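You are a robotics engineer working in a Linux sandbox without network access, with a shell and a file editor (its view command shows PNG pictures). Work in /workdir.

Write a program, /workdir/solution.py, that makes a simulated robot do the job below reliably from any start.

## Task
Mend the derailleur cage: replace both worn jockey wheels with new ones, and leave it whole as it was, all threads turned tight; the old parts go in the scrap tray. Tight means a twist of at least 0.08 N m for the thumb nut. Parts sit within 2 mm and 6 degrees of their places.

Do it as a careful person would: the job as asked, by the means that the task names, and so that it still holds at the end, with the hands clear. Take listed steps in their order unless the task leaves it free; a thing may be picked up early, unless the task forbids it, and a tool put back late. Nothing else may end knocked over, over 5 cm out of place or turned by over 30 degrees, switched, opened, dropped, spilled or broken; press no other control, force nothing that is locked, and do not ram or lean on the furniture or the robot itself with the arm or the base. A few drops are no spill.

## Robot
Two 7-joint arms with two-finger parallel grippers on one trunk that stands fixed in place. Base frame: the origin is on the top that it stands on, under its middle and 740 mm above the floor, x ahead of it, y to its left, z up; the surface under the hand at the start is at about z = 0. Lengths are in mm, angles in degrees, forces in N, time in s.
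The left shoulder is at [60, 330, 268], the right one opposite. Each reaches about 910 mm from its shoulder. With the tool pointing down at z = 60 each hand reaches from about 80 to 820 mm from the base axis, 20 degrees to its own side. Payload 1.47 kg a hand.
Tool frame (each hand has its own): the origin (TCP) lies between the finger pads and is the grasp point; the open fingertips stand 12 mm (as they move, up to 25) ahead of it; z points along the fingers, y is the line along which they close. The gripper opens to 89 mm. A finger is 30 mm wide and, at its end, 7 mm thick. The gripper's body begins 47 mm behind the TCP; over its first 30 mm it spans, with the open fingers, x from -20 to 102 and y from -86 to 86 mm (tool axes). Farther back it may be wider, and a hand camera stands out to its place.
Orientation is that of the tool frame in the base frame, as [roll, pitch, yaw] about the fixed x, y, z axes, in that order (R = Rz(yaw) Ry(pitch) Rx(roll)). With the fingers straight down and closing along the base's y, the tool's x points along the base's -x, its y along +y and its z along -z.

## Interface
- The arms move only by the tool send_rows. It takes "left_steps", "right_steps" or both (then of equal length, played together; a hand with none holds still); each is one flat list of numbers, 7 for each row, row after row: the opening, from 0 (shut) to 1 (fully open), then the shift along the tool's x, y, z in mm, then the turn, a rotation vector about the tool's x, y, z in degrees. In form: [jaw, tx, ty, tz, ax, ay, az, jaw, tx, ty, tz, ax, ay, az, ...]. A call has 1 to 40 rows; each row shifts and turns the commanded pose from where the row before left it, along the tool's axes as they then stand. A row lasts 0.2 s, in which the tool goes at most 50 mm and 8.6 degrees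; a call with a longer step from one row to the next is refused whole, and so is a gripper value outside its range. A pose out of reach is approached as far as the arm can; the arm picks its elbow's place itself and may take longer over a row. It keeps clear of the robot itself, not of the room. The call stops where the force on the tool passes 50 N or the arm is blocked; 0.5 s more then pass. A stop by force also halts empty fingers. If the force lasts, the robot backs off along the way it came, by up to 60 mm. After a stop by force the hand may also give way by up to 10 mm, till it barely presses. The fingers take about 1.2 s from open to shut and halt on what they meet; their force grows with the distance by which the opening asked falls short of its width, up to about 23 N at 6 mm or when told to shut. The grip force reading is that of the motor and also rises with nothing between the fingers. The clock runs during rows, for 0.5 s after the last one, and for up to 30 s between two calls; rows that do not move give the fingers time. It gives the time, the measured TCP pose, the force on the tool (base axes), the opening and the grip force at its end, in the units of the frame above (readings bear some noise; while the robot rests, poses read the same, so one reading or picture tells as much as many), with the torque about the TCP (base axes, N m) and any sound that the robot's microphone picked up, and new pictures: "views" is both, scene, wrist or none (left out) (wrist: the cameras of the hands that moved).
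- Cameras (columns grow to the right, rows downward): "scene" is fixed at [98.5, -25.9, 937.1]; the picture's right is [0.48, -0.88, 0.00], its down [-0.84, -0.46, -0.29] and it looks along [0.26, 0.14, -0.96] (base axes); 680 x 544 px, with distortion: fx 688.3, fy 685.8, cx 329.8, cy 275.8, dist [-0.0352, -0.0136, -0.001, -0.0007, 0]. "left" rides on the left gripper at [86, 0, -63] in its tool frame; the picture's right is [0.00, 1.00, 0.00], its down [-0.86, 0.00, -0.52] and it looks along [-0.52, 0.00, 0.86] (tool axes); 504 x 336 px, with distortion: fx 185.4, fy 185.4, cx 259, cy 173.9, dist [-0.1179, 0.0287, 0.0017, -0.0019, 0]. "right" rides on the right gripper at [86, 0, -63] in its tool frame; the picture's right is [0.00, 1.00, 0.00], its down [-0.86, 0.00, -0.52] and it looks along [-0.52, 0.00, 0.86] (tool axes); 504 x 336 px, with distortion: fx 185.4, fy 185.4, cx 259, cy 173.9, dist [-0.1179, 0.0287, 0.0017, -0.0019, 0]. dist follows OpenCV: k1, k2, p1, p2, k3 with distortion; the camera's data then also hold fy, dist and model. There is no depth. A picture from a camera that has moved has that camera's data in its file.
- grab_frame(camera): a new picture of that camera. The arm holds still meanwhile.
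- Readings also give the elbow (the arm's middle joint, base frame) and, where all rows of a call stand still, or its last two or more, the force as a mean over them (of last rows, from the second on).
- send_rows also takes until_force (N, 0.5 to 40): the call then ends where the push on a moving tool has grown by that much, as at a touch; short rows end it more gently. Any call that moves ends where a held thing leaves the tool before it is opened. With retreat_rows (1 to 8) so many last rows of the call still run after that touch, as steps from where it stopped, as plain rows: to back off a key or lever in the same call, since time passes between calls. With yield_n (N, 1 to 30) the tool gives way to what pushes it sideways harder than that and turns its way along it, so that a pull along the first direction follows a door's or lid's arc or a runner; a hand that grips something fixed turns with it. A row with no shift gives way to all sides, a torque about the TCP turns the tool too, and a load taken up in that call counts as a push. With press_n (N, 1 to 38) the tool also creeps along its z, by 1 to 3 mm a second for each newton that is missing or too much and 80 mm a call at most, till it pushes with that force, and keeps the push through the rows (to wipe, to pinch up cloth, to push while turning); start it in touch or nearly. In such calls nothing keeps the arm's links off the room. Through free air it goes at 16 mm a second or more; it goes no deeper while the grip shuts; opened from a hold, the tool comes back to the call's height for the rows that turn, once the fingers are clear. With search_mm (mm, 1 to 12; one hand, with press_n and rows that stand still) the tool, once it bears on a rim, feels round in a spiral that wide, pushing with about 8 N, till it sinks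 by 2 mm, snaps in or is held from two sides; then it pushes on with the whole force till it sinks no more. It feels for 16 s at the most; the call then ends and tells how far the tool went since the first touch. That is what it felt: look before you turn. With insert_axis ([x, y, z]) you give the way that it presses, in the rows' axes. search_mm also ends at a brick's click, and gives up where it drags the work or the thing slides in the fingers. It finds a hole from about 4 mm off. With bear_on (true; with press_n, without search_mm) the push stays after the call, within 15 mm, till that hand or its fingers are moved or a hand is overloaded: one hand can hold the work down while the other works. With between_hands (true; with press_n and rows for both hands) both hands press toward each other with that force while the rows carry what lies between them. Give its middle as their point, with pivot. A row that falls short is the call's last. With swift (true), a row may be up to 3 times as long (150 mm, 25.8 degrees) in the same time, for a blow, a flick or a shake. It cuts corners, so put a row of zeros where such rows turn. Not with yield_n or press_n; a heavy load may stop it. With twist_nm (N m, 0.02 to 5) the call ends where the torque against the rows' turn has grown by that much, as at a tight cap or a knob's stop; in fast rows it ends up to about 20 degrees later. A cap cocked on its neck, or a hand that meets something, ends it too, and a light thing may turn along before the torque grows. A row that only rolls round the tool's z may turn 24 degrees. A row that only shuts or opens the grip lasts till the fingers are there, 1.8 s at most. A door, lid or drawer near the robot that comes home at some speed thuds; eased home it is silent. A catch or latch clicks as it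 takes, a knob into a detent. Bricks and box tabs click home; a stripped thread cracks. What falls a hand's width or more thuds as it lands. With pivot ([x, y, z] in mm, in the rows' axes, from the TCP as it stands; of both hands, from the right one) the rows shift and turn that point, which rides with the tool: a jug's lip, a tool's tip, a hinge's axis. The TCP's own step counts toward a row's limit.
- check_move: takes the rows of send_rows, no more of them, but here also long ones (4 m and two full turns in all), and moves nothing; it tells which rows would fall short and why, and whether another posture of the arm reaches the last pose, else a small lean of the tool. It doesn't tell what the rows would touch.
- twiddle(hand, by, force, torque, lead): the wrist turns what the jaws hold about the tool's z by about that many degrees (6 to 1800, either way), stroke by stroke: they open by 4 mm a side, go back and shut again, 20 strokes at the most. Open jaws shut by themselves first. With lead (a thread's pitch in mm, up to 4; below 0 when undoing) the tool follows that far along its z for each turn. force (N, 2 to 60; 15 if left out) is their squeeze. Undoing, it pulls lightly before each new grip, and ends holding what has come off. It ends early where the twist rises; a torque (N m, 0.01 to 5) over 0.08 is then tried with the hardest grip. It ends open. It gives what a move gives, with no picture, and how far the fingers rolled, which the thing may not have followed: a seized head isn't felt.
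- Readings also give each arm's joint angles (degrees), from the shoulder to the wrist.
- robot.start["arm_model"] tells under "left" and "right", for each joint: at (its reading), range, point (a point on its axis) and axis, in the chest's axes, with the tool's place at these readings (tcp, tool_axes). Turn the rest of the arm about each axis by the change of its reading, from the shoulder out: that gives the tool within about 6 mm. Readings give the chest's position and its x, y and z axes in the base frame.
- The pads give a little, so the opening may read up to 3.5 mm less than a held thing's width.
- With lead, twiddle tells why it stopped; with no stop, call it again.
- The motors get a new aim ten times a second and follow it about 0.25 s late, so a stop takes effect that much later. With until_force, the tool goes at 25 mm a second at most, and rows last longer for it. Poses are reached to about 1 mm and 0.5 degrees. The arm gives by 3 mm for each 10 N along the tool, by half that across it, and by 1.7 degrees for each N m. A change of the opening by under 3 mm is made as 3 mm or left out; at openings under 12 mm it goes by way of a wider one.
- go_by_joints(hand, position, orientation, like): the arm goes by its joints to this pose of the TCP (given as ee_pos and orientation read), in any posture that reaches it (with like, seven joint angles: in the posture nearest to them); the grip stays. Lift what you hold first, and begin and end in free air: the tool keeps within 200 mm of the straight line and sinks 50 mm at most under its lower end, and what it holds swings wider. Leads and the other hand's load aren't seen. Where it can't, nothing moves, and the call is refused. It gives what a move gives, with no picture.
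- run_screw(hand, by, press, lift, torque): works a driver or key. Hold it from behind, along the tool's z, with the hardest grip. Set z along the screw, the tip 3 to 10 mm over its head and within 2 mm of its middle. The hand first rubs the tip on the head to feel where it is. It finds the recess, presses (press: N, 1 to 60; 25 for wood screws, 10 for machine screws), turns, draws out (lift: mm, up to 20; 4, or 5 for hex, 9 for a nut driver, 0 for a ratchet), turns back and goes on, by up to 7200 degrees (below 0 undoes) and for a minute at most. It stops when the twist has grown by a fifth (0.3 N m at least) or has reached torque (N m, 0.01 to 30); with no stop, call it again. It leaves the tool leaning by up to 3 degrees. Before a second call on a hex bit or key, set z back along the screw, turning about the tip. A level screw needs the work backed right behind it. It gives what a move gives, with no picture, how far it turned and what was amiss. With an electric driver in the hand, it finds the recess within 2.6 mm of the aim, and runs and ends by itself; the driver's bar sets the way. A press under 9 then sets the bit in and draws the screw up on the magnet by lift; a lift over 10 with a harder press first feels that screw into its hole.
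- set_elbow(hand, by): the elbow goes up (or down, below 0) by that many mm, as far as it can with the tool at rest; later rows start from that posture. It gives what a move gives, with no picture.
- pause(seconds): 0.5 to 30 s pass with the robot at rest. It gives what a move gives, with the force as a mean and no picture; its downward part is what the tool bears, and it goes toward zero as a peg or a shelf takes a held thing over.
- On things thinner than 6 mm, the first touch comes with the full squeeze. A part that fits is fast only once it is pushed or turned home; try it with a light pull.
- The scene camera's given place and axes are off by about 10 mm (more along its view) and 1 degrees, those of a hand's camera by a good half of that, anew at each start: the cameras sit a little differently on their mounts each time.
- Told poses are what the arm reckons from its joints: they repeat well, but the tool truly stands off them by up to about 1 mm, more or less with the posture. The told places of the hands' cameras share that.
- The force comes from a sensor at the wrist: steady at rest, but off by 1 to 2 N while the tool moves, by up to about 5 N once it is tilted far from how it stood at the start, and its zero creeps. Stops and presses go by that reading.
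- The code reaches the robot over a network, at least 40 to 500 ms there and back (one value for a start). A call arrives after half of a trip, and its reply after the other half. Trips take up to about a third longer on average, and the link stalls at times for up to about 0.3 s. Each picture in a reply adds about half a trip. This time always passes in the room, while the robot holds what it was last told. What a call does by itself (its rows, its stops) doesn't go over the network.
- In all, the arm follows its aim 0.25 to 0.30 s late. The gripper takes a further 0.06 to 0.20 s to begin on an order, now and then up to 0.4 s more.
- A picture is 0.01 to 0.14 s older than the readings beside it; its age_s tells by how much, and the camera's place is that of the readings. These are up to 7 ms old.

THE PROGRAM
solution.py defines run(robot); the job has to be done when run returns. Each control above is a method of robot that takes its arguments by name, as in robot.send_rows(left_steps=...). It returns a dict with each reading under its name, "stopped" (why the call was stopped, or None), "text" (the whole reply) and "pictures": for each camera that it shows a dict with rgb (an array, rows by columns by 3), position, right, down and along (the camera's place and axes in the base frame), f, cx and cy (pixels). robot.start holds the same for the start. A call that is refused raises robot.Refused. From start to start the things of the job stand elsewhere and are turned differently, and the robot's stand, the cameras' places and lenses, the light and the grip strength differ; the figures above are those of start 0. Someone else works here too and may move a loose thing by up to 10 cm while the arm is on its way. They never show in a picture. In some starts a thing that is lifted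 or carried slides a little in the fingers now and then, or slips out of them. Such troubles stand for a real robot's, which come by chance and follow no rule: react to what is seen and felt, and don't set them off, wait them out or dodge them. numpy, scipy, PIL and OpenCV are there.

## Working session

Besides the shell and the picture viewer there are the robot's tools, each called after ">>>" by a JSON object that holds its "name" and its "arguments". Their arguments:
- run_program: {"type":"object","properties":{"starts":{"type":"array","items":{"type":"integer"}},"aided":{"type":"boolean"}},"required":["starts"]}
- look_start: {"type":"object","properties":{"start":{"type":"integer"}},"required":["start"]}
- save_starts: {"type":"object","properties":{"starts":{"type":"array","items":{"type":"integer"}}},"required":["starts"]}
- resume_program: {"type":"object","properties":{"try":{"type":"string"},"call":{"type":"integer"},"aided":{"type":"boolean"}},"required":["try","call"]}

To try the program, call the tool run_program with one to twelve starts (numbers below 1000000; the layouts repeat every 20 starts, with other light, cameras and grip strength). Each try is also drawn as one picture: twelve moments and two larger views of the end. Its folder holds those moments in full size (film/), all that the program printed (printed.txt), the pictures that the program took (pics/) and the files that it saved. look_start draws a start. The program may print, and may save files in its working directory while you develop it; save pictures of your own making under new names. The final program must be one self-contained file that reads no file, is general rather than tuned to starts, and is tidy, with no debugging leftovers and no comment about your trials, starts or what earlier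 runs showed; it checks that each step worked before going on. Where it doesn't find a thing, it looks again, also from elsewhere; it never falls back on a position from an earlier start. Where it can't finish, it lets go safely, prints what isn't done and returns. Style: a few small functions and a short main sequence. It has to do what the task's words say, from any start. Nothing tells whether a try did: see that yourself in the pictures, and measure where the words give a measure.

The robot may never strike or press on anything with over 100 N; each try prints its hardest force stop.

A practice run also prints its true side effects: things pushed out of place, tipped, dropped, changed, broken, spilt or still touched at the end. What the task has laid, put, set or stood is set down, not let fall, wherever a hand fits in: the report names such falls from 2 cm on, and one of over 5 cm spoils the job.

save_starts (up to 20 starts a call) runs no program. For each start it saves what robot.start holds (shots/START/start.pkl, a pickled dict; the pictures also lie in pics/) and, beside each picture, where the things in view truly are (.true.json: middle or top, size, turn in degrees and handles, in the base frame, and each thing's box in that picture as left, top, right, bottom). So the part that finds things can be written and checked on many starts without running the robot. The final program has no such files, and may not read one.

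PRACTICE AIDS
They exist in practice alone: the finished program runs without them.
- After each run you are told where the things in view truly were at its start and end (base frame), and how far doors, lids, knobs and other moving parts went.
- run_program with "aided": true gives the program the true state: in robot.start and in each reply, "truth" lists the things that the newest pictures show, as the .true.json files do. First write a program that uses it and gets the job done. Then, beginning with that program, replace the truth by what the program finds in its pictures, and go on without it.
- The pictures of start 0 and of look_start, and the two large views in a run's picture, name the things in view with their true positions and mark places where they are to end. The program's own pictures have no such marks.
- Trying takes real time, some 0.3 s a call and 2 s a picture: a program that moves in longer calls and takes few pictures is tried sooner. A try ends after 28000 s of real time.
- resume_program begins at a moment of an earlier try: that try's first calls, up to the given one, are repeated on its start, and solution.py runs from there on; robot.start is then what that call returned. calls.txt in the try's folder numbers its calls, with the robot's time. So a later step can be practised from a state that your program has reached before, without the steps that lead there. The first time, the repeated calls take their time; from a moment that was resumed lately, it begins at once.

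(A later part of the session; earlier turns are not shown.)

View /tmp/m.png

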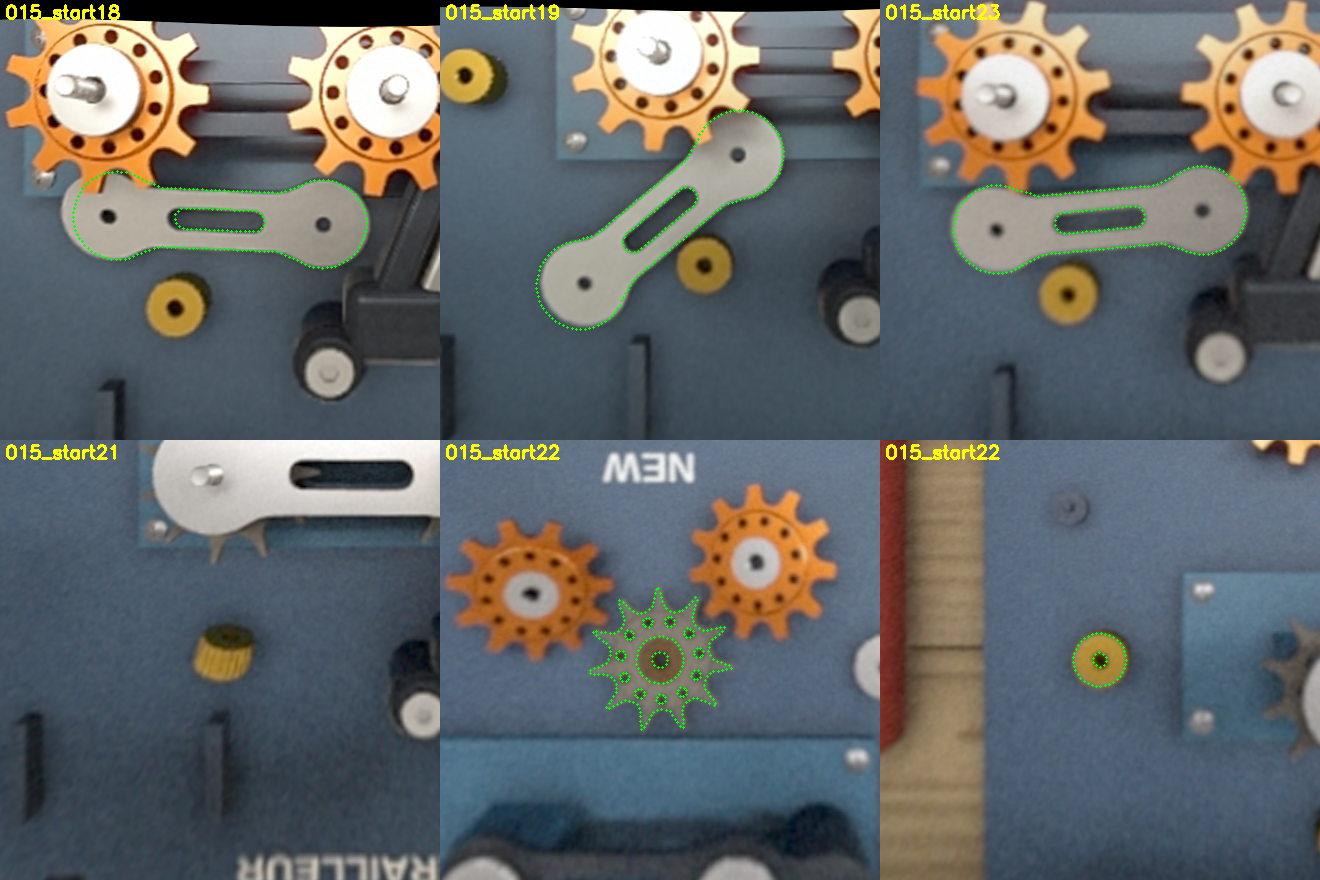

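```bash
cd /workdir; cat src/a_vision.py; cat dev/build.sh; cat src/z_dev.py
```

```text
"""Replace both jockey wheels of the derailleur cage with the right hand.

Lengths are in mm and angles in degrees. Points in the table's plane are complex numbers, x + iy.
A pose is [x, y, z, tilt about x, tilt about y, yaw] of a part's middle.
"""
from contextlib import suppress
from dataclasses import dataclass
from itertools import product

import cv2
import numpy as np
from scipy.optimize import least_squares
from scipy.spatial.transform import Rotation

BOARD_TOP, STUD_TOP, THREAD_START = 4, 61, 60
PITCH, TIGHT = .8, .12                      # of the thumb nuts, mm and N m
STUDS, PLATE_REST = np.array([-35j, 35j]), 110 - 90j
FIXTURES = [                                # on the board, as bars: one end, other end, half width, top
    (-15 - 65j, -15 + 67j, 16, 9), (15 - 65j, 15 + 67j, 16, 9), (-35j, 35j, 15, 37),
    (65j, 65j, 14, 37), (12 + 60j, 62 + 43j, 15, 32), (62 + 43j, 76 + 20j, 13, 32),
    (92 - 55j, 128 - 55j, 3, 12), (92 - 125j, 128 - 125j, 3, 12),
    *[(stud, stud, 3, STUD_TOP) for stud in STUDS],
    *[(rest, rest, 9, 14) for rest in (-92 - 40j, -92 + 45j, -105 - 120j, -50 - 120j,
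                                       -105 + 120j, -45 + 120j, 20 + 120j, 80 + 120j)],
    (205 - 230j, 205 + 230j, 10, 90),
]
FINGER = [(0, 0), (7, 0), (14, 14), (24, 32)]   # a finger's outer side: thickness at a height over its tip
PLAY = 9                                    # by which the fingers open wider than a part
HOVER = 100                                 # TCP height at which the fingers clear the cage
POSTURE = [55, 15, 0, 110, 0, 60, -120]     # of the right arm, with its elbow well out
SURVEY_SPOTS = [330 + 80j, 330 - 100j, 430 + 80j, 330 + 220j]
CALIBRATION = [                             # yaw, height and shift of the hand
    (0, 200, 10 - 80j), (0, 200, 10 + 80j), (-90, 200, 10), (-180, 200, 10),
    (-180, 110, 35), (-90, 110, 35), (0, 110, 35 + 50j), (0, 110, 35 - 50j)]
CLEAR_FIT = .4                              # share of a part's lines that has to show
COLOUR_FIT = .26                            # what its colour counts on top of that
LEVEL = 7                                   # tilt up to which a part counts as lying flat
TRIES = 9


# ---------------------------------------------------------------- shapes of the things

def way(angle):
    return np.exp(1j * np.radians(angle))


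def arc(radius, centre=0, start=0, end=360):
    return centre + radius * way(np.linspace(start, end, 40))


def mirrored(half):
    return np.r_[half, -half]


def rounded_box(corner, radius):
    return mirrored(np.r_[arc(radius, corner.conjugate(), -90, 0), arc(radius, corner, 0, 90)])


def toothed(angles, radii):
    """Outline of a wheel with eleven teeth, from one flank of a tooth."""
    flank = np.array(radii) * way(np.array(angles))
    return np.outer(way(np.arange(11) * 360 / 11), np.r_[flank[::-1].conj(), flank]).ravel()


def trace(corners):
    """Evenly spaced points on a closed line, and the line's direction at each."""
    line = np.append(corners, corners[0])
    length = np.r_[0, np.cumsum(abs(np.diff(line)))]
    at = np.linspace(0, length[-1], max(8, int(length[-1] / 1.5)), endpoint=False)
    along = np.interp(at + .2, length, line) - np.interp(at - .2, length, line)
    return np.interp(at, length, line), along / abs(along)


class Kind:
    """A flat thing: the width at which it is gripped, its height, the turn after which it looks the same,
    its outline, the lines on its top, and a ring of its face with the least and most of its colour."""

    def __init__(self, name, width, height, period, rim, marks, face, tint):
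        self.name, self.width, self.height, self.period = name, width, height, period
        self.radius, self.face, self.tint = abs(rim).max(), face, tint
        lines = [trace(line) for line in [rim, *marks]]
        self.points, self.tangents = np.hstack(lines)
        self.on_rim = np.arange(len(self.points)) < len(lines[0][0])


# Colours are given as red, green over red, and blue over red.
BRASS, STEEL = [(70, .58, 0), (300, .9, .29)], [(80, .82, .7), (300, 1.12, 1.15)]
GRIME, ORANGE = [(35, .72, .55), (170, 1.05, .97)], [(80, .3, 0), (300, .7, .4)]
RED = [(50, .1, .1), (300, .68, .62)]
WHEEL_MARKS = [arc(1.6, 13.4 * way((k + .5) * 360 / 11)) for k in range(11)] + [arc(2.7), arc(8)]
NUT = Kind('thumb nut', 18, 10, 0, arc(9), [arc(2.4)], arc(6), BRASS)
SHIELD = Kind('bearing shield', 22, 4, 0, arc(11), [arc(2.7)], arc(9), STEEL)
PLATE = Kind('cage plate', 20, 3, 180, mirrored(np.r_[20 - 10j, arc(15, 35, -122, 122), 20 + 10j]),
             [mirrored(arc(3.6, 11.7, -90, 90))], mirrored(arc(9, 22)), STEEL)
WORN = Kind('worn wheel', 48.8, 6, 360 / 11, toothed([.8, 7, 16], [24.5, 18, 16.8]), WHEEL_MARKS, arc(10), GRIME)
NEW = Kind('new wheel', 48.8, 6, 360 / 11, toothed([4, 8, 16], [24.4, 19.8, 18.3]), WHEEL_MARKS, arc(10), ORANGE)
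TRAY = Kind('scrap tray', 90, 22, 180, rounded_box(62 + 37j, 8), [rounded_box(62 + 37j, 4.7)],
            rounded_box(57 + 32j, 5), RED)


# ---------------------------------------------------------------- seeing

def flat(point):
    return point[0] + 1j * point[1]


def xyz(point, z):
    return np.stack(np.broadcast_arrays(np.real(point), np.imag(point), z), -1).astype(float)


def axes(poses):
    return Rotation.from_euler('zyx', poses[..., :2:-1], degrees=True).as_matrix()


def edges(image):
    """Each pixel's edge as a doubled direction of the gradient, of length 1 on a clear edge."""
    down, right = np.gradient(cv2.GaussianBlur(image, (0, 0), 1.1), axis=(0, 1))
    doubled = ((right + 1j * down) ** 2).sum(-1)
    strength = np.sqrt(abs(doubled))
    faint = .015 * (cv2.blur(image, (9, 9)).mean(-1) + 20)
    doubled /= (strength + 1e-6) * (cv2.dilate(strength, np.ones((5, 5))) + faint)
    return np.dstack([doubled.real, doubled.imag]).astype(np.float32)


def sample(image, pixels):
    return cv2.remap(image, np.float32(pixels.real), np.float32(pixels.imag), cv2.INTER_LINEAR)


class View:
    """A picture of the hand camera, enlarged twofold, with the camera's place."""

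    def __init__(self, picture, mount):
        self.picture = picture
        self.rgb = cv2.resize(np.float32(picture['rgb']), None, fx=2, fy=2, interpolation=cv2.INTER_CUBIC)
        self.edges = edges(self.rgb)
        self.remount(mount)

    def remount(self, mount):
        """Correct the told place by a shift and a turn in the camera's own axes."""
        told = np.array([self.picture[axis] for axis in ('right', 'down', 'along')]).T
        self.eye = self.picture['position'] + told @ mount[:3]
        self.axes = told @ Rotation.from_rotvec(mount[3:], degrees=True).as_matrix()
        return self

    def project(self, points):
        lens = self.picture
        k1, k2, p1, p2, k3 = lens['dist']
        seen = (points - self.eye) @ self.axes
        x, y = (np.clip(seen[..., k] / seen[..., 2].clip(1), -3, 3) for k in (0, 1))
        r2 = x * x + y * y
        bulge = 1 + r2 * (k1 + r2 * (k2 + r2 * k3))
        column = lens['cx'] + lens['f'] * (x * bulge + 2 * p1 * x * y + p2 * (r2 + 2 * x * x))
        row = lens['cy'] + lens['fy'] * (y * bulge + 2 * p2 * x * y + p1 * (r2 + 2 * y * y))
        return 2 * (column + 1j * row) + .5 + .5j

    def agreement(self, kind, poses):
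        """For each pose, the share of the kind's lines that the picture shows there."""
        turn, middle = axes(poses), poses[:, None, :3]
        eye = (self.eye - middle) @ turn
        near_side = kind.on_rim & (((flat(eye.T).T - kind.points) / kind.tangents).imag < 0)
        z = kind.height * (.5 - near_side)
        pixels, ahead = (self.project(middle + xyz(points, z) @ turn.swapaxes(1, 2))
                         for points in (kind.points, kind.points + .1 * kind.tangents))
        found = sample(self.edges, pixels).view(np.complex64)[..., 0]
        return -(found * np.exp(-2j * np.angle(ahead - pixels))).real.mean(-1)

    def shows_colour(self, kind, pose):
        points = pose[:3] + xyz(kind.face, kind.height / 2) @ axes(pose).T
        red, green, blue = sample(self.rgb, self.project(points)[None])[0].clip(1).T
        tint = np.c_[red, green / red, blue / red]
        return ((tint > kind.tint[0]) & (tint < kind.tint[1])).all(1).mean() > .5


def stencil(kind, yaw, grain):
    size = int(kind.radius / grain) + 3
    at = np.round(kind.points * way(yaw) / grain) + size * (1 + 1j)
    out = np.zeros((2 * size + 1, 2 * size + 1), np.complex64)
    np.add.at(out, (at.imag.astype(int), at.real.astype(int)), -(kind.tangents * way(yaw)) ** 2)
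    return np.dstack([out.real, out.imag]) / len(at)


def candidates(views, kind, centre, reach, heights, grain, count=1):
    """The level poses round a centre at which the pictures are most like the kind."""
    yaws = np.arange(0, kind.period or 1, np.degrees(2.5 * grain / kind.radius))
    stencils = [stencil(kind, yaw, grain) for yaw in yaws]
    border, inner = len(stencils[0]) // 2, int(reach / grain)
    steps = np.arange(-inner - border, inner + border + 1) * grain
    grid = centre + steps + 1j * steps[:, None]
    best = np.full((2 * inner + 1,) * 2, -1.)
    poses = np.dstack([xyz(grid[border:-border, border:-border], 0), np.zeros(best.shape + (3,))])
    for z in heights:
        field = sum(edges(sample(view.rgb, view.project(xyz(grid, z + kind.height / 2)))) for view in views)
        for yaw, shape in zip(yaws, stencils):
            score = cv2.matchTemplate(field, shape, cv2.TM_CCORR)
            poses[score > best, 2:] = z, 0, 0, yaw
            best = np.maximum(best, score)
    peaks = best >= cv2.dilate(best, np.ones((15, 15)))
    return poses[peaks][np.argsort(-best[peaks])[:count]]


def refine(views, kind, pose, spread):
    """Shift and turn a pose, by about the spread at first, till it fits best. Gives fit and pose."""
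    random = np.random.default_rng(0)
    shape = np.diag(np.array(spread, float))
    for _ in range(14):
        steps = random.standard_normal((200, 6)) @ shape
        fit = np.mean([view.agreement(kind, pose + steps) for view in views], 0)
        good = steps[np.argsort(-fit)[:25]]
        pose = pose + good.mean(0)
        sizes, ways = np.linalg.eigh(good.T @ good / len(good))
        shape = (ways * np.sqrt(sizes.clip(0))).T
    return np.mean([view.agreement(kind, pose[None])[0] for view in views]), pose
cd /workdir; if [ "$1" = final ]; then cat src/a_vision.py src/b_job.py > solution.py; else cat src/a_vision.py src/b_job.py src/z_dev.py > solution.py; fi; cat src/a_vision.py src/b_job.py > dev/core.py; python -c "import solution"


# ======================= dev wrapper (not in the final file)
import pickle, time, traceback, zlib
np.set_printoptions(precision=1, suppress=True, linewidth=200)
TRUE = {'thumb nut': 'thumb nut', 'bearing shield': 'bearing shield', 'cage plate': 'cage plate', 'worn wheel': 'worn jockey wheel', 'new wheel': 'new jockey wheel', 'scrap tray': 'scrap tray'}
class Spy:
    def __init__(s, robot):
        s.robot, s.start, s.Refused = robot, robot.start, robot.Refused
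        s.f = open('moves.txt', 'w'); s.n = 0; s.pics = []; s.truth = robot.start.get('truth'); s.meas = []; s.clock = 0; s.note = []
        s.drop_in = None; s.pending = False; s.rng = np.random.default_rng(zlib.crc32(robot.start['pictures']['scene']['rgb'].tobytes()))
    def arm(s, job):
        if s.rng.random() < INJECT * (job.held.kind.name in INJECT_KINDS): s.drop_in = int(s.rng.random() < .85); s.drop_w = job.held.kind.width + 10
    def say(s, *a, loud=False):
        print(*a, file=s.f, flush=True)
        if loud: print(s.n, *a)
    def __getattr__(s, name):
        def call(**k):
            if name == 'send_rows' and s.drop_in is not None and 'right_steps' in k:
                s.drop_in -= 1
                if s.drop_in < 0:
                    s.drop_in = None; rows = np.reshape(k['right_steps'], (-1, 7)); cut = s.rng.integers(len(rows)); rows[cut:, 0] = s.drop_w / 89
                    s.robot.send_rows(right_steps=rows[:cut + 3].ravel().tolist()); r = s.robot.send_rows(right_steps=[0.] * 21); s.n += 2
                    r['stopped'] = 'injected'; s.pending = True; return r
            r = getattr(s.robot, name)(**k); s.n += 1
            if name == 'grab_frame':
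                s.truth = r.get('truth'); s.pics.append(dict(n=s.n, pic=r['pictures']['right'], truth=s.truth)); return r
            s.clock = r['clock']
            extra = [l for l in r['text'].split('\n') if not l.startswith(('left_', 'right_', 'chest', 'clock', 'right joints', 'left joints'))]
            s.say('   ', s.n, name[:4], {a: b for a, b in k.items() if a in ('until_force', 'search_mm', 'by')} or '', np.array(r['right_ee_pos']), 'yaw %.1f' % ((r['right_orientation'][2] + 180 + 250) % 360 - 250), 'F', np.array(r['right_force']), 'w', r['right_width'], 'J3', r['right_joint angles'][2], 't', r['clock'], [e[:230] for e in extra] or '')
            return r
        return call
def nearest(truth, kind, p):
    c = [t for t in truth or [] if t['name'] == TRUE[kind.name] and 'centre' in t]
    return min(c, key=lambda t: np.linalg.norm(np.array(t['centre']) - p[:3])) if c else None
def brief(t): return t and (t['centre'], t['yaw'], t['tilt'])
def wrap(name, after=None, before=None):
    f = getattr(Mechanic, name)
    def g(self, *a):
        if before: before(self, *a)
        r = f(self, *a)
        if after: after(self, r, *a)
        return r
    setattr(Mechanic, name, g)
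def _detected(job, found, part, views, point, reach, heights, grain):
    s = job.robot; r = found[0][1].copy() if found and found[0][0] > CLEAR_FIT + COLOUR_FIT else None
    guess = level(point, np.median(heights)); t = nearest(s.truth, part.kind, guess if r is None else r)
    s.meas.append(dict(i=len(s.pics) - 2, kind=part.kind.name, guess=guess, pose=r, true=t, mount=job.mount, reach=reach, fit=found[0][0] if found else 0))
    odd = r is not None and t and (np.linalg.norm(r[:3] - t['centre']) > 4 or abs(np.hypot(*r[3:5]) - t['tilt']) > 8)
    s.say('  measure' if reach < 20 else '  WIDE', part.kind.name, 'guess', guess[:3], '->', '%.2f' % found[0][0] if found else '', found[0][1] if found else None, 'true', brief(t), loud=bool(odd) and reach < 20)
def _carried(job, r, point, yaw):
    s = job.robot
    if not r:
        s.say('  LOST', 'injected' if s.pending else 'REAL', 'at', (job.hand.pose[:3] - xyz(job.bench.origin, 0)).round(), 'w', job.hand.width, loud=not s.pending); s.pending = False
    elif s.truth is not None and HELD_PICS:
        s.grab_frame(camera='right'); t = nearest(s.truth, job.held.kind, job.hand.pose - [0, 0, 24, 0, 0, 0])
        if t:
            d = (np.array(t['centre']) - job.hand.pose[:3]) @ tool_axes(job.hand.pose) - [0, 0, job.hang - job.held.kind.height / 2]
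            s.pics[-1].update(held=job.held.kind.name, hand=job.hand.pose.copy(), hang=job.hang, mount=job.mount)
            s.say('  in hand', job.held.kind.name, d, 'tilt', t['tilt'], 'yaw', t['yaw'], loud=bool(np.linalg.norm(d) > 3 or t['tilt'] > 2))
HELD_PICS = False; INJECT = .35; INJECT_KINDS = list(TRUE)
wrap('detect', _detected); wrap('carry', _carried, before=lambda job, *a: job.robot.arm(job))
wrap('bring', before=lambda job, part, a, b: job.robot.say('BRING', part.kind.name, b.__name__))
wrap('pick', lambda job, r, part: job.robot.say('  pick', part.kind.name, r, 'hang %.1f' % job.hang, 'w', job.hand.width, loud=not r))
wrap('seat', lambda job, r, part: job.robot.say('  seat', part.kind.name, r))
wrap('lay', lambda job, r, pose, yaw: job.robot.say('  lay', pose[:3], r))
wrap('survey', lambda job, r: job.robot.say('mount', job.mount, 'origin', np.round(job.bench.origin, 1), 'yaw %.1f' % job.bench.grip_yaw, 'tray', job.tray.pose))
OFF = []
wrap('withdraw', lambda job, r: OFF.append(job.hand.offset))
_run = run
def run(robot):
    s = Spy(robot); t0 = time.process_time()
    try: _run(s)
    except Exception: traceback.print_exc(limit=-3, file=__import__('sys').stdout)
    s.say('offset', OFF[-1:]); print('clock %.0f cpu %.0f calls %d' % (s.clock, time.process_time() - t0, s.n))
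    pickle.dump(dict(pics=s.pics, meas=s.meas), open('log.pkl', 'wb'))
```

```bash
cd /workdir; cat src/b_job.py
```

```text
def calibrate(views, parts):
    """Find how the camera sits on its mount, and the parts' places, from views all round them."""
    def misses(values):
        places = np.c_[values[6:].reshape(-1, 2), [part.pose[2] for part in parts]]
        miss = np.array([view.remount(values[:6]).project(places[k]) - pixel for view, k, pixel in seen])
        return np.r_[miss.real, miss.imag]

    values = np.r_[np.zeros(6), np.ravel([part.pose[:2] for part in parts])]
    for reach in (22, 4):
        seen = []
        for view, (k, part) in product(views, enumerate(parts)):
            view.remount(values[:6])
            guess = candidates([view], part.kind, flat(part.pose), reach, [part.pose[2]], .7)[0]
            fit, pose = refine([view], part.kind, guess, [1, 1, 0, 0, 0, 2])
            if fit > CLEAR_FIT:
                seen.append((view, k, view.project(pose[:3])))
        if len(seen) < 12:
            return None
        result = least_squares(misses, values, loss='cauchy')
        values = result.x
        for part, place in zip(parts, values[6:].reshape(-1, 2)):
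            part.pose[:2] = place
    return values[:6] if np.median(abs(result.fun)) < 1 else None


# ---------------------------------------------------------------- the hand

class Stuck(Exception):
    """The job cannot go on."""


def tool_axes(pose):
    return axes(pose) * [-1, 1, -1]


def fingertips(opening):
    """How far the fingertips stand ahead of the TCP."""
    return np.interp(opening, [0, 24, 48, 56, 70, 89], [25.4, 25.6, 23.5, 22.3, 19.2, 12.7])


def level(point, z, yaw=0):
    return np.array([np.real(point), np.imag(point), z, 0, 0, yaw], float)


class Hand:
    """One arm. Its poses are zero in angle with the fingers down and the camera on the robot's side."""

    def __init__(self, robot, side):
        self.robot, self.side, self.aim = robot, side, np.zeros(6)
        self.offset = np.zeros(3)           # of places as the camera sees them from places as the arm tells them
        self.read(robot.start)
        self.aim, self.opening = self.pose.copy(), 89

    def read(self, reply):
        told = Rotation.from_euler('xyz', reply[f'{self.side}_orientation'], degrees=True).as_matrix()
        yaw, pitch, roll = Rotation.from_matrix(told * [-1, 1, -1]).as_euler('zyx', degrees=True)
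        self.pose = np.r_[reply[f'{self.side}_ee_pos'] + self.offset, roll, pitch, (yaw + 250) % 360 - 250]
        self.width, self.joints = reply[f'{self.side}_width'], reply[f'{self.side}_joint angles']
        miss = self.pose - self.aim
        self.aim = self.aim + np.where(abs(miss) > 1, miss, miss / 4)
        return reply

    def follow(self, poses, step=40, **options):
        """Move through the poses. Tells whether the hand got to the last one unhindered."""
        path = [self.aim]
        for pose in poses:
            change = pose - path[-1]
            count = int(max(np.linalg.norm(change[:3]) / step, np.linalg.norm(change[3:]) / 8)) + 1
            path += list(np.linspace(path[-1], pose, count + 1)[1:])
        for first in range(0, len(path) - 1, 40):
            rows = []
            for here, self.aim in zip(path[first:first + 40], path[first + 1:]):
                turn = Rotation.from_matrix(tool_axes(here).T @ tool_axes(self.aim))
                rows += [self.opening / 89, *(self.aim - here)[:3] @ tool_axes(here), *turn.as_rotvec(degrees=True)]
            if self.read(self.robot.send_rows(**{f'{self.side}_steps': list(map(float, rows))}, **options))['stopped']:
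                return False
        return abs(self.pose - path[-1]).max() < 4

    def to_height(self, z, **options):
        return self.follow([np.r_[self.aim[:2], z, self.aim[3:]]], **options)

    def lower(self, z, gently=10):
        """Go down to z, the last stretch slowly. Tells whether the tool met something first."""
        if self.aim[2] > z + gently + 3 and not self.to_height(z + gently, step=5, until_force=5):
            return True
        return not self.to_height(z, step=1.5, until_force=3)

    def jaws(self, opening):
        self.opening = opening
        self.follow([self.aim] * 3)

    def twiddle(self, by, force, **options):
        reply = self.robot.twiddle(hand=self.side, by=by, force=force, lead=PITCH * np.sign(by), **options)
        self.read(reply)
        self.aim = self.pose.copy()
        self.opening = 0 if reply[f'{self.side}_finger_force'] > 5 else self.width
        return reply['text']

    def stands_at(self, point):
        """Learn from a place that the hand is known to be at."""
        shift = xyz(point - flat(self.pose), 0) * .6
        for place in (self.offset, self.pose[:3], self.aim[:3]):
            place += shift

    def tidy_posture(self):
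        """Unwind the wrist, and swing the elbow back out if it has crept toward the trunk."""
        if abs(self.joints[2]) > 15 or not -185 < self.aim[5] < 5:
            self.to_height(max(self.aim[2], 150))
            with suppress(self.robot.Refused):
                self.read(self.robot.go_by_joints(hand=self.side, position=(self.aim[:3] - self.offset).tolist(),
                                                  orientation=[180, 0, 180], like=POSTURE))

    def travel(self, pose, opening):
        """Go to a pose with empty fingers, above everything on the board."""
        for _ in range(2):
            if self.aim[2] < HOVER - 5:
                self.to_height(HOVER)
            self.opening = opening
            if self.follow([pose]):
                return
            self.tidy_posture()
        raise Stuck('the hand cannot get where it has to go')


# ---------------------------------------------------------------- the bench

@dataclass(eq=False)
class Part:
    kind: Kind
    pose: np.ndarray
    home: np.ndarray = None
    bad_yaws: tuple = ()

    @property
    def tilt(self):
        return np.hypot(*self.pose[3:5])

    def obstacles(self):
        middle, heading, top = flat(self.pose), way(self.pose[5]), self.pose[2] + self.kind.height / 2
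        if self.kind is TRAY:
            corners = middle + heading * mirrored(np.array([67 - 42j, 67 + 42j]))
            return [(a, b, 3, top) for a, b in zip(corners, np.roll(corners, 1))]
        if self.kind is PLATE:
            a, b = middle + heading * STUDS * 1j
            return [(a, b, 10, top), (a, a, 15, top), (b, b, 15, top)]
        return [(middle, middle, self.kind.radius, top + self.kind.radius * np.sin(np.radians(self.tilt)))]


class Bench:
    """Where everything is. Board points count from the cage's middle, with the new wheels toward -x."""

    def __init__(self, origin, heading):
        self.origin, self.heading, self.parts = origin, heading, []
        self.grip_yaw = (np.angle(heading, deg=True) + 90) % 180 - 180

    def at(self, point):
        return self.origin + self.heading * point

    def on_board(self, point):
        return (point - self.origin) / self.heading

    def look_yaws(self, point):
        """The hand's yaws for looking at a point that keep it off the leaflet."""
        return [yaw for yaw in (0, -180) if self.on_board(point + 55 * way(yaw)).real < 175] or [-180]

    def is_taken(self, pose, part):
        return any(abs(flat(other.pose - pose)) < 6
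                   and abs(other.pose[2] - pose[2]) < .3 * (part.kind.height + other.kind.height)
                   for other in self.parts if other is not part and TRAY not in (other.kind, part.kind))

    def gaps(self, points, but):
        """The gap from each point to each obstacle other than one part, and the obstacles' tops."""
        fixed = [(self.at(a), self.at(b), radius, top) for a, b, radius, top in FIXTURES]
        loose = [obstacle for part in self.parts if part is not but for obstacle in part.obstacles()]
        a, b, radius, top = np.array(fixed + loose).T
        off, span = points[..., None] - a, b - a + 1e-6
        return abs(off - span * (off / span).real.clip(0, 1)) - radius.real, top.real

    def best_yaw(self, part, pose, tips):
        """The hand's yaw with the most room for the fingers, their tips at a height, round a part at a pose."""
        if part.kind is PLATE:
            yaws = np.array([pose[5] % 180 - 180])
        elif np.hypot(*pose[3:5]) > LEVEL:
            yaws = (np.angle(flat(axes(pose)[:, 2]), deg=True) + np.arange(-30, 31, 10)) % 180 - 180
        else:
            yaws = (self.grip_yaw + np.arange(0, 180, 7.5)) % 180 - 180
        usual = yaws[3] if len(yaws) == 7 else self.grip_yaw
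        thick, above = np.repeat(FINGER, 5, 0).T
        finger = np.tile(np.linspace(-15, 15, 5), len(FINGER)) + 1j * (part.kind.width / 2 + PLAY / 2 + thick)
        gaps, tops = self.gaps(flat(pose) + np.outer(way(yaws), mirrored(finger)), part)
        room = np.where(tops > tips + np.tile(above, 2)[:, None], gaps, 99).min((1, 2))
        failed = sum(abs((way(yaws) / way(yaw)).imag) < .4 for yaw in part.bad_yaws)
        return yaws[np.argmax(room.clip(max=5) - abs((way(yaws) / way(usual)).imag) - 6 * failed)]

    def free_spots(self, part):
        """Places to lay a part aside, as poses, the best first."""
        kind = part.kind
        if kind is PLATE:
            yield level(self.at(PLATE_REST), 12 + kind.height / 2, self.grip_yaw)
        grid = (np.arange(-105, 80, 5) + 1j * np.arange(-125, 126, 5)[:, None]).ravel()
        gaps, tops = self.gaps(self.at(grid), part)
        room = np.minimum((gaps - tops / 4).min(-1), abs(grid - PLATE_REST) - 45)
        worth = room.clip(max=kind.radius + 18) - abs(self.at(grid) - flat(part.pose)) / 50
        for _ in range(3):
            spot = grid[worth.argmax()]
            worth[abs(grid - spot) < 50] = -np.inf
            yield level(self.at(spot), BOARD_TOP + kind.height / 2, self.grip_yaw)


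# ---------------------------------------------------------------- the work

class Mechanic:
    def __init__(self, robot):
        self.robot, self.hand, self.mount = robot, Hand(robot, 'right'), np.zeros(6)
        self.held, self.hang = None, 0

    def view_from(self, pose):
        self.hand.travel(pose, 89)
        return View(self.robot.grab_frame(camera='right')['pictures']['right'], self.mount)

    def look(self, point, z, yaw):
        """Two views down on a point from side by side."""
        shifts = 75 - z / 5 + np.array([-1j, 1j]) * (20 + z / 6)
        return [self.view_from(level(point + way(yaw) * shift, z, yaw)) for shift in shifts]

    def survey(self):
        """Find the cage, the new wheels and the tray, and fit the camera's mount on them."""
        for spot in SURVEY_SPOTS:
            view = self.view_from(level(spot, 270) + [0, 0, 0, 0, 25, 0])
            middle = flat(view.eye) - 30
            plate = max(candidates([view], PLATE, middle, 230, [52.5], 1.2, 6), key=lambda pose: cage_fit(view, pose))
            if cage_fit(view, plate) < CLEAR_FIT:
                continue
            nuts = [Part(NUT, level(flat(plate) + way(plate[5] - 90) * stud, 59)) for stud in STUDS]
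            self.new = [Part(NEW, pose) for pose in candidates([view], NEW, flat(plate), 170, [15], 1, 2)]
            self.tray = Part(TRAY, candidates([view], TRAY, flat(plate), 330, [11], 2.5)[0])
            wheels = np.mean([flat(wheel.pose) for wheel in self.new])
            middle = (flat(plate) + wheels) / 2
            self.hand.travel(level(middle, 200), 89)
            self.hand.tidy_posture()
            views = [self.view_from(level(middle + way(yaw) * ahead, z, yaw)) for yaw, z, ahead in CALIBRATION]
            mount = calibrate(views, [Part(PLATE, plate), *nuts, *self.new])
            if mount is not None:
                self.mount = mount
                return self.take_stock(*[flat(nut.pose) for nut in nuts], wheels)
        raise Stuck('the cage was not found')

    def take_stock(self, stud, other_stud, wheels):
        heading = 1j * (stud - other_stud) / abs(stud - other_stud)
        self.bench = Bench((stud + other_stud) / 2, heading * np.sign(((stud - wheels) / heading).real))

        def pair(kind, z):
            return [Part(kind, level(point, z), level(point, z)) for point in self.bench.at(STUDS)]

        self.nuts, self.shields, self.worn = pair(NUT, 59), pair(SHIELD, 49), pair(WORN, 44)
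        home = level(self.bench.origin, 52.5, self.bench.grip_yaw)
        self.plate = Part(PLATE, home.copy(), home)
        self.new.sort(key=lambda wheel: self.bench.on_board(flat(wheel.pose)).imag)
        for new, worn in zip(self.new, self.worn):
            new.home = worn.home
        self.bench.parts = [self.plate, self.tray, *self.nuts, *self.shields, *self.worn, *self.new, *pair(SHIELD, 39)]

    def detect(self, part, views, point, reach, heights, grain):
        """What looks like a part round a point and is no other known thing, as scores and poses, the best first."""
        kind, found = part.kind, []
        heights = [kind.height / 2] if kind is TRAY else heights
        for rough in candidates(views, kind, point, reach, heights, max(grain, kind.radius / 70), 2 + reach // 12):
            for tilt in (0, 12):
                fit, pose = refine(views, kind, rough, [1, 1, 2, tilt, tilt, 2])
                fit += COLOUR_FIT * any(view.shows_colour(kind, pose) for view in views) - .012 * tilt
                if not self.bench.is_taken(pose, part):
                    found.append((fit, pose))
        return sorted(found, key=lambda item: -item[0])

    def guesses(self, part):
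        """Where a part may be: where it was last, then whatever looks like it from higher up and round about."""
        tried = [part.pose]
        yield part.pose
        for offset in (0, -130j, 130j, -110, 70):
            point = flat(part.pose) + self.bench.heading * offset
            views = self.look(point, 190 + part.kind.radius, self.bench.look_yaws(point)[0])
            for fit, pose in self.detect(part, views, point, 120, np.arange(5, 68, 5), .9)[:4]:
                if fit > .5 and all(np.linalg.norm(pose[:3] - other[:3]) > 8 for other in tried):
                    tried.append(pose)
                    yield pose

    def locate(self, part):
        """Look closely at a part, wherever it has got to, and note its pose."""
        for guess in self.guesses(part):
            for yaw in self.bench.look_yaws(flat(guess)):
                views = self.look(flat(guess), max(HOVER, 2 * part.kind.radius), yaw)
                found = self.detect(part, views, flat(guess), 15, guess[2] + np.arange(-9, 10, 3), .5)
                if found and found[0][0] > CLEAR_FIT + COLOUR_FIT:
                    part.pose = found[0][1]
                    return
        raise Stuck(f'a {part.kind.name} was not found')

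    def holds(self):
        """Tell whether a part is still in the fingers; if it is gone, it is sought under the hand."""
        if self.held:
            self.held.pose[:2] = self.hand.pose[:2]
            if abs(self.hand.width - self.held.kind.width) > 3:
                self.held = None
        return self.held is not None

    def straddle(self, part):
        """Put the open fingers down on both sides of a part. Tells whether they got there."""
        kind, hand = part.kind, self.hand
        bottom = part.pose[2] - kind.height / 2
        on_stud = kind is NUT and self.over_stud(part)
        tips = bottom + 2 if on_stud else bottom - 3
        yaw = self.bench.best_yaw(part, part.pose, max(tips, bottom - 2))
        hand.travel(level(flat(part.pose), HOVER + 5, yaw), kind.width + PLAY)
        if hand.lower(tips + fingertips(hand.opening), gently=kind.height + 6):
            touched = hand.pose[2] - fingertips(hand.opening)
            if touched > part.pose[2] + 1:
                part.bad_yaws += (yaw,)
                return False
            if touched > bottom - 1.5:
                bottom = touched
            hand.to_height(touched + fingertips(kind.width) + (2 if kind is NUT else 0))
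        self.hang = hand.pose[2] - bottom
        return True

    def pick(self, part):
        """Grip a part, and turn it off its stud if it is a nut. Tells whether it is held."""
        if not self.straddle(part):
            return False
        self.held = part
        if part.kind is NUT and self.over_stud(part):
            for _ in range(6):
                if 'come off' in self.hand.twiddle(-1200, 30):
                    break
                self.hand.stands_at(flat(part.home))
            self.hand.opening = 0 if self.hand.width < 21 else self.hand.width
        else:
            self.hand.jaws(0)
        return self.holds()

    def carry(self, point, yaw):
        """Take the held part over a point, as low as the things on the way allow. Tells whether it arrived."""
        hand = self.hand
        line = np.linspace(flat(hand.aim), point, int(abs(point - flat(hand.aim)) / 20) + 2)
        gaps, tops = self.bench.gaps(line, self.held)
        heights = np.where((gaps < self.held.kind.radius + 35) & (tops < 80), tops, 0).max(-1).clip(22) + 36
        hand.to_height(max(heights[0], hand.aim[2]), step=15)
        if not self.holds():
            return False
        yaws = np.linspace(hand.aim[5], yaw, len(line))
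        arrived = hand.follow([level(*pose) for pose in zip(line, heights, yaws)][1:], step=25)
        return self.holds() and arrived

    def release(self, pose):
        self.held.pose, self.held.bad_yaws = pose.copy(), ()
        self.hand.jaws(self.hand.width + 5)
        self.held = None
        self.hand.to_height(HOVER)

    def lay(self, pose, yaw):
        """Set the held part down at a pose. Tells whether it got there."""
        part = self.held
        floor = pose[2] - part.kind.height / 2
        if not self.carry(flat(pose), yaw):
            return False
        self.hand.lower(floor + self.hang - 5, gently=14)
        if not self.holds() or self.hand.pose[2] > floor + self.hang + 12 + part.tilt / 3:
            return False
        self.release(pose)
        return True

    def lay_aside(self, part):
        for pose in self.bench.free_spots(part):
            if not self.holds() or self.lay(pose, self.bench.best_yaw(part, pose, pose[2] - part.kind.height / 2)):
                return True
        raise Stuck(f'there is no free place for a {part.kind.name}')

    def lay_in_tray(self, part):
        ends = flat(self.tray.pose) + way(self.tray.pose[5]) * np.array([-30, 30])
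        other = next(wheel for wheel in self.worn if wheel is not part)
        end = ends[abs(ends - flat(other.pose)).argmax()]
        yaw = min(self.tray.pose[5] % 180 + np.array([0, -180]), key=lambda yaw: abs(yaw + 65))
        return self.lay(level(end, 6), yaw)

    def seat(self, part):
        """Slip the held part over its stud, feeling for it if need be. Tells whether it went on."""
        hand, nut = self.hand, part.kind is NUT
        bottom = THREAD_START if nut else part.home[2] - part.kind.height / 2
        seated = bottom + self.hang
        if not self.carry(flat(part.home), self.bench.best_yaw(part, part.home, bottom - 2)):
            return False
        hand.lower(seated - 5, gently=STUD_TOP + 8 - bottom)
        for search in (3, 6):
            if self.holds() and hand.pose[2] > seated + (1 if nut else 3):
                hand.follow([hand.aim] * 2, press_n=5, search_mm=search)
        if not self.holds() or hand.pose[2] > seated + 3:
            return False
        if nut:
            hand.twiddle(360, 20)
        self.release(part.home + [0, 0, 4 * nut, 0, 0, 0])
        return True

    def over_stud(self, part):
        return abs(self.bench.at(STUDS) - flat(part.pose)).min() < 2.5 and part.pose[2] > 40

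    def is_aside(self, part):
        return part.pose[2] < 20 and part.tilt < LEVEL and abs(flat(part.pose) - self.bench.origin) > 50

    def is_scrapped(self, part):
        self.locate(self.tray)
        inside = flat(part.pose - self.tray.pose) / way(self.tray.pose[5])
        return abs(inside.real) < 50 and abs(inside.imag) < 25 and part.pose[2] < 18

    def is_home(self, part):
        off = part.pose - part.home
        turned = part.kind is PLATE and abs(way(off[5]).imag) > .07
        high = 7 if part.kind is NUT else 2.5
        return abs(flat(off)) < 2 and -2.5 < off[2] < high and part.tilt < LEVEL and not turned

    def bring(self, part, is_there, put):
        """Pick and put a part until it is seen to be there. What sits badly in the fingers is laid aside first."""
        for _ in range(TRIES):
            self.hand.tidy_posture()
            self.locate(part)
            if is_there(part):
                return
            if self.pick(part) and not (part.tilt < LEVEL and put(part)):
                self.lay_aside(part)
        raise Stuck(f'a {part.kind.name} could not be put in place')

    def take_off(self, part):
        self.bring(part, self.is_aside, self.lay_aside)

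    def scrap(self, wheel):
        self.bring(wheel, self.is_scrapped, self.lay_in_tray)

    def put_on(self, part):
        self.bring(part, self.is_home, self.seat)

    def screw_on(self, nut):
        for _ in range(3):
            self.put_on(nut)
            if self.straddle(nut) and any('torque' in self.hand.twiddle(1800, 20, torque=TIGHT) for _ in range(5)):
                self.hand.jaws(NUT.width + PLAY)
                self.hand.tidy_posture()
                self.locate(nut)
                if self.is_home(nut) and nut.pose[2] < nut.home[2] + 2.5:
                    return
        raise Stuck('a thumb nut would not turn tight')

    def withdraw(self):
        """Set down whatever is held and take the hand clear."""
        if self.holds():
            self.hand.lower(fingertips(self.hand.width))
            self.release(self.held.pose)
        self.hand.to_height(max(self.hand.aim[2], 200))


def cage_fit(view, plate):
    """How much a pose of the plate looks like the cage, with a nut on each end."""
    fit, plate = refine([view], PLATE, plate, [1, 1, 5, 0, 0, 2])
    ends = [level(flat(plate) + way(plate[5] - 90) * stud, plate[2] + 6.5) for stud in STUDS]
    return (fit + np.mean([refine([view], NUT, end, [1, 1, 0, 0, 0, 0])[0] for end in ends])) / 2


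def park_left_arm(robot):
    left = Hand(robot, 'left')
    left.follow([np.r_[left.aim[:2], max(left.aim[2], 340), left.aim[3:]], level(280 + 500j, 380)])


def run(robot):
    job = Mechanic(robot)
    steps = [
        ('find the parts', lambda: [park_left_arm(robot), job.survey()]),
        ('open the cage', lambda: [job.take_off(part) for part in [*job.nuts, job.plate, *job.shields]]),
        ('scrap the worn wheels', lambda: [job.scrap(wheel) for wheel in job.worn]),
        ('fit the new wheels', lambda: [job.put_on(wheel) for wheel in job.new]),
        ('close the cage', lambda: [job.put_on(part) for part in [*job.shields, job.plate]]),
        ('tighten the nuts', lambda: [job.screw_on(nut) for nut in job.nuts]),
    ]
    try:
        while steps:
            steps[0][1]()
            steps.pop(0)
        print('The cage is mended.')
    except (Stuck, robot.Refused) as trouble:
        print(f'Stopped: {trouble}. Not done:', ', '.join(name for name, _ in steps))
    job.withdraw()
```

```bash
cd /workdir; bash dev/build.sh final; wc solution.py; ls runs | tail -3; ls dev
```

```text
  701  4120 33468 solution.py
015_start21
015_start22
015_start23
aided1.py
build.sh
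cal0.py
cal1.py
core.py
dv.py
ed.py
last.py
lib0.py
lib1.py
mont.py
mv.sh
sumr.py
t1.py
t2.py
t3.py
t4.py
t5.py
t6.py
t7.py
t8.py
vis0.py
```

>>> {"name": "run_program", "arguments": {"starts": [101,108]}}

```text
start 101: the program ran to its end; ended at 1234 s after 343 calls; force stops 0; side effects: none; picture: runs/016_start101/film.png
truly, at the start (base frame, mm): new jockey wheel middle [238.0, 105.0, 15.0], turned -90.0 degrees; new jockey wheel middle [238.0, 20.0, 15.0], turned -90.0 degrees; cage plate middle [330.0, 60.0, 52.0], turned -90.0 degrees; thumb nut middle [330.0, 95.0, 59.0], turned -90.0 degrees; thumb nut middle [330.0, 25.0, 59.0], turned -90.0 degrees; worn jockey wheel middle [330.0, 95.0, 44.0], turned -90.0 degrees; worn jockey wheel middle [330.0, 25.0, 44.0], turned -90.0 degrees; scrap tray top [295.0, -168.0, 3.0], turned -90.0 degrees; leaflet middle [633.0, -1.0, 133.0], turned -89.0 degrees; scrap tray middle [295.0, -168.0, 11.0], turned -90.0 degrees; lamp lens middle [405.0, -325.0, 15.0], turned -90.0 degrees; side lens middle [310.0, -285.0, 15.0], turned -90.0 degrees; side lens middle [310.0, -335.0, 15.0], turned -90.0 degrees; circuit board middle [222.0, -332.0, 18.0], turned -90.0 degrees; leaflet middle [589.0, -460.0, 133.0], turned -90.0 degrees; sixteen-tooth cog middle [168.0, 460.0, 21.0], turned -90.0 degrees
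truly, at the end (base frame, mm): new jockey wheel middle [330.0, 95.0, 44.0], turned -90.0 degrees; new jockey wheel middle [330.0, 25.0, 44.0], turned -90.0 degrees; cage plate middle [330.0, 60.0, 52.0], turned -90.0 degrees; thumb nut middle [330.0, 95.0, 59.0], turned -122.0 degrees; thumb nut middle [330.0, 25.0, 59.0], turned -122.0 degrees; worn jockey wheel middle [327.0, -168.0, 7.0], turned 0.0 degrees; worn jockey wheel middle [266.0, -167.0, 7.0], turned 0.0 degrees; scrap tray top [295.0, -168.0, 3.0], turned -90.0 degrees; leaflet middle [633.0, -1.0, 133.0], turned -89.0 degrees; leaflet middle [398.0, 650.0, 133.0], turned -90.0 degrees; seventeen-tooth cog middle [235.0, 562.0, 21.0], turned -90.0 degrees; scrap tray middle [295.0, -168.0, 11.0], turned -90.0 degrees; sixteen-tooth cog middle [168.0, 460.0, 21.0], turned -90.0 degrees; lockring middle [242.0, 650.0, 14.0], turned -90.0 degrees
The cage is mended.

start 108: the program ran to its end; ended at 1253 s after 343 calls; force stops 0; side effects: none; picture: runs/016_start108/film.png
truly, at the start (base frame, mm): new jockey wheel middle [238.0, 155.0, 15.0], turned -90.0 degrees; new jockey wheel middle [238.0, 69.0, 15.0], turned -95.0 degrees; cage plate middle [330.0, 110.0, 52.0], turned -90.0 degrees; thumb nut middle [330.0, 145.0, 59.0], turned -90.0 degrees; thumb nut middle [330.0, 75.0, 59.0], turned -90.0 degrees; worn jockey wheel middle [330.0, 145.0, 44.0], turned -90.0 degrees; worn jockey wheel middle [330.0, 75.0, 44.0], turned -90.0 degrees; scrap tray top [295.0, -118.0, 3.0], turned -90.0 degrees; scrap tray middle [295.0, -118.0, 11.0], turned -90.0 degrees; side lens middle [310.0, -235.0, 15.0], turned -90.0 degrees; leaflet middle [614.0, 44.0, 133.0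], turned -90.0 degrees; side lens middle [310.0, -285.0, 15.0], turned -90.0 degrees; lamp lens middle [405.0, -275.0, 15.0], turned -90.0 degrees; circuit board middle [222.0, -282.0, 18.0], turned -90.0 degrees
truly, at the end (base frame, mm): new jockey wheel middle [330.0, 145.0, 44.0], turned -90.0 degrees; new jockey wheel middle [330.0, 75.0, 44.0], turned -99.0 degrees; cage plate middle [330.0, 110.0, 52.0], turned -90.0 degrees; thumb nut middle [330.0, 145.0, 59.0], turned -122.0 degrees; thumb nut middle [330.0, 75.0, 59.0], turned -123.0 degrees; worn jockey wheel middle [325.0, -118.0, 7.0], turned 0.0 degrees; worn jockey wheel middle [264.0, -118.0, 7.0], turned 0.0 degrees; scrap tray top [295.0, -118.0, 3.0], turned -90.0 degrees; leaflet middle [614.0, 44.0, 133.0], turned -90.0 degrees; scrap tray middle [295.0, -118.0, 11.0], turned -90.0 degrees; sixteen-tooth cog middle [168.0, 510.0, 21.0], turned -90.0 degrees; leaflet middle [398.0, 700.0, 133.0], turned -90.0 degrees; seventeen-tooth cog middle [235.0, 612.0, 21.0], turned -90.0 degrees; lockring middle [242.0, 700.0, 14.0], turned -90.0 degrees
The cage is mended.
```

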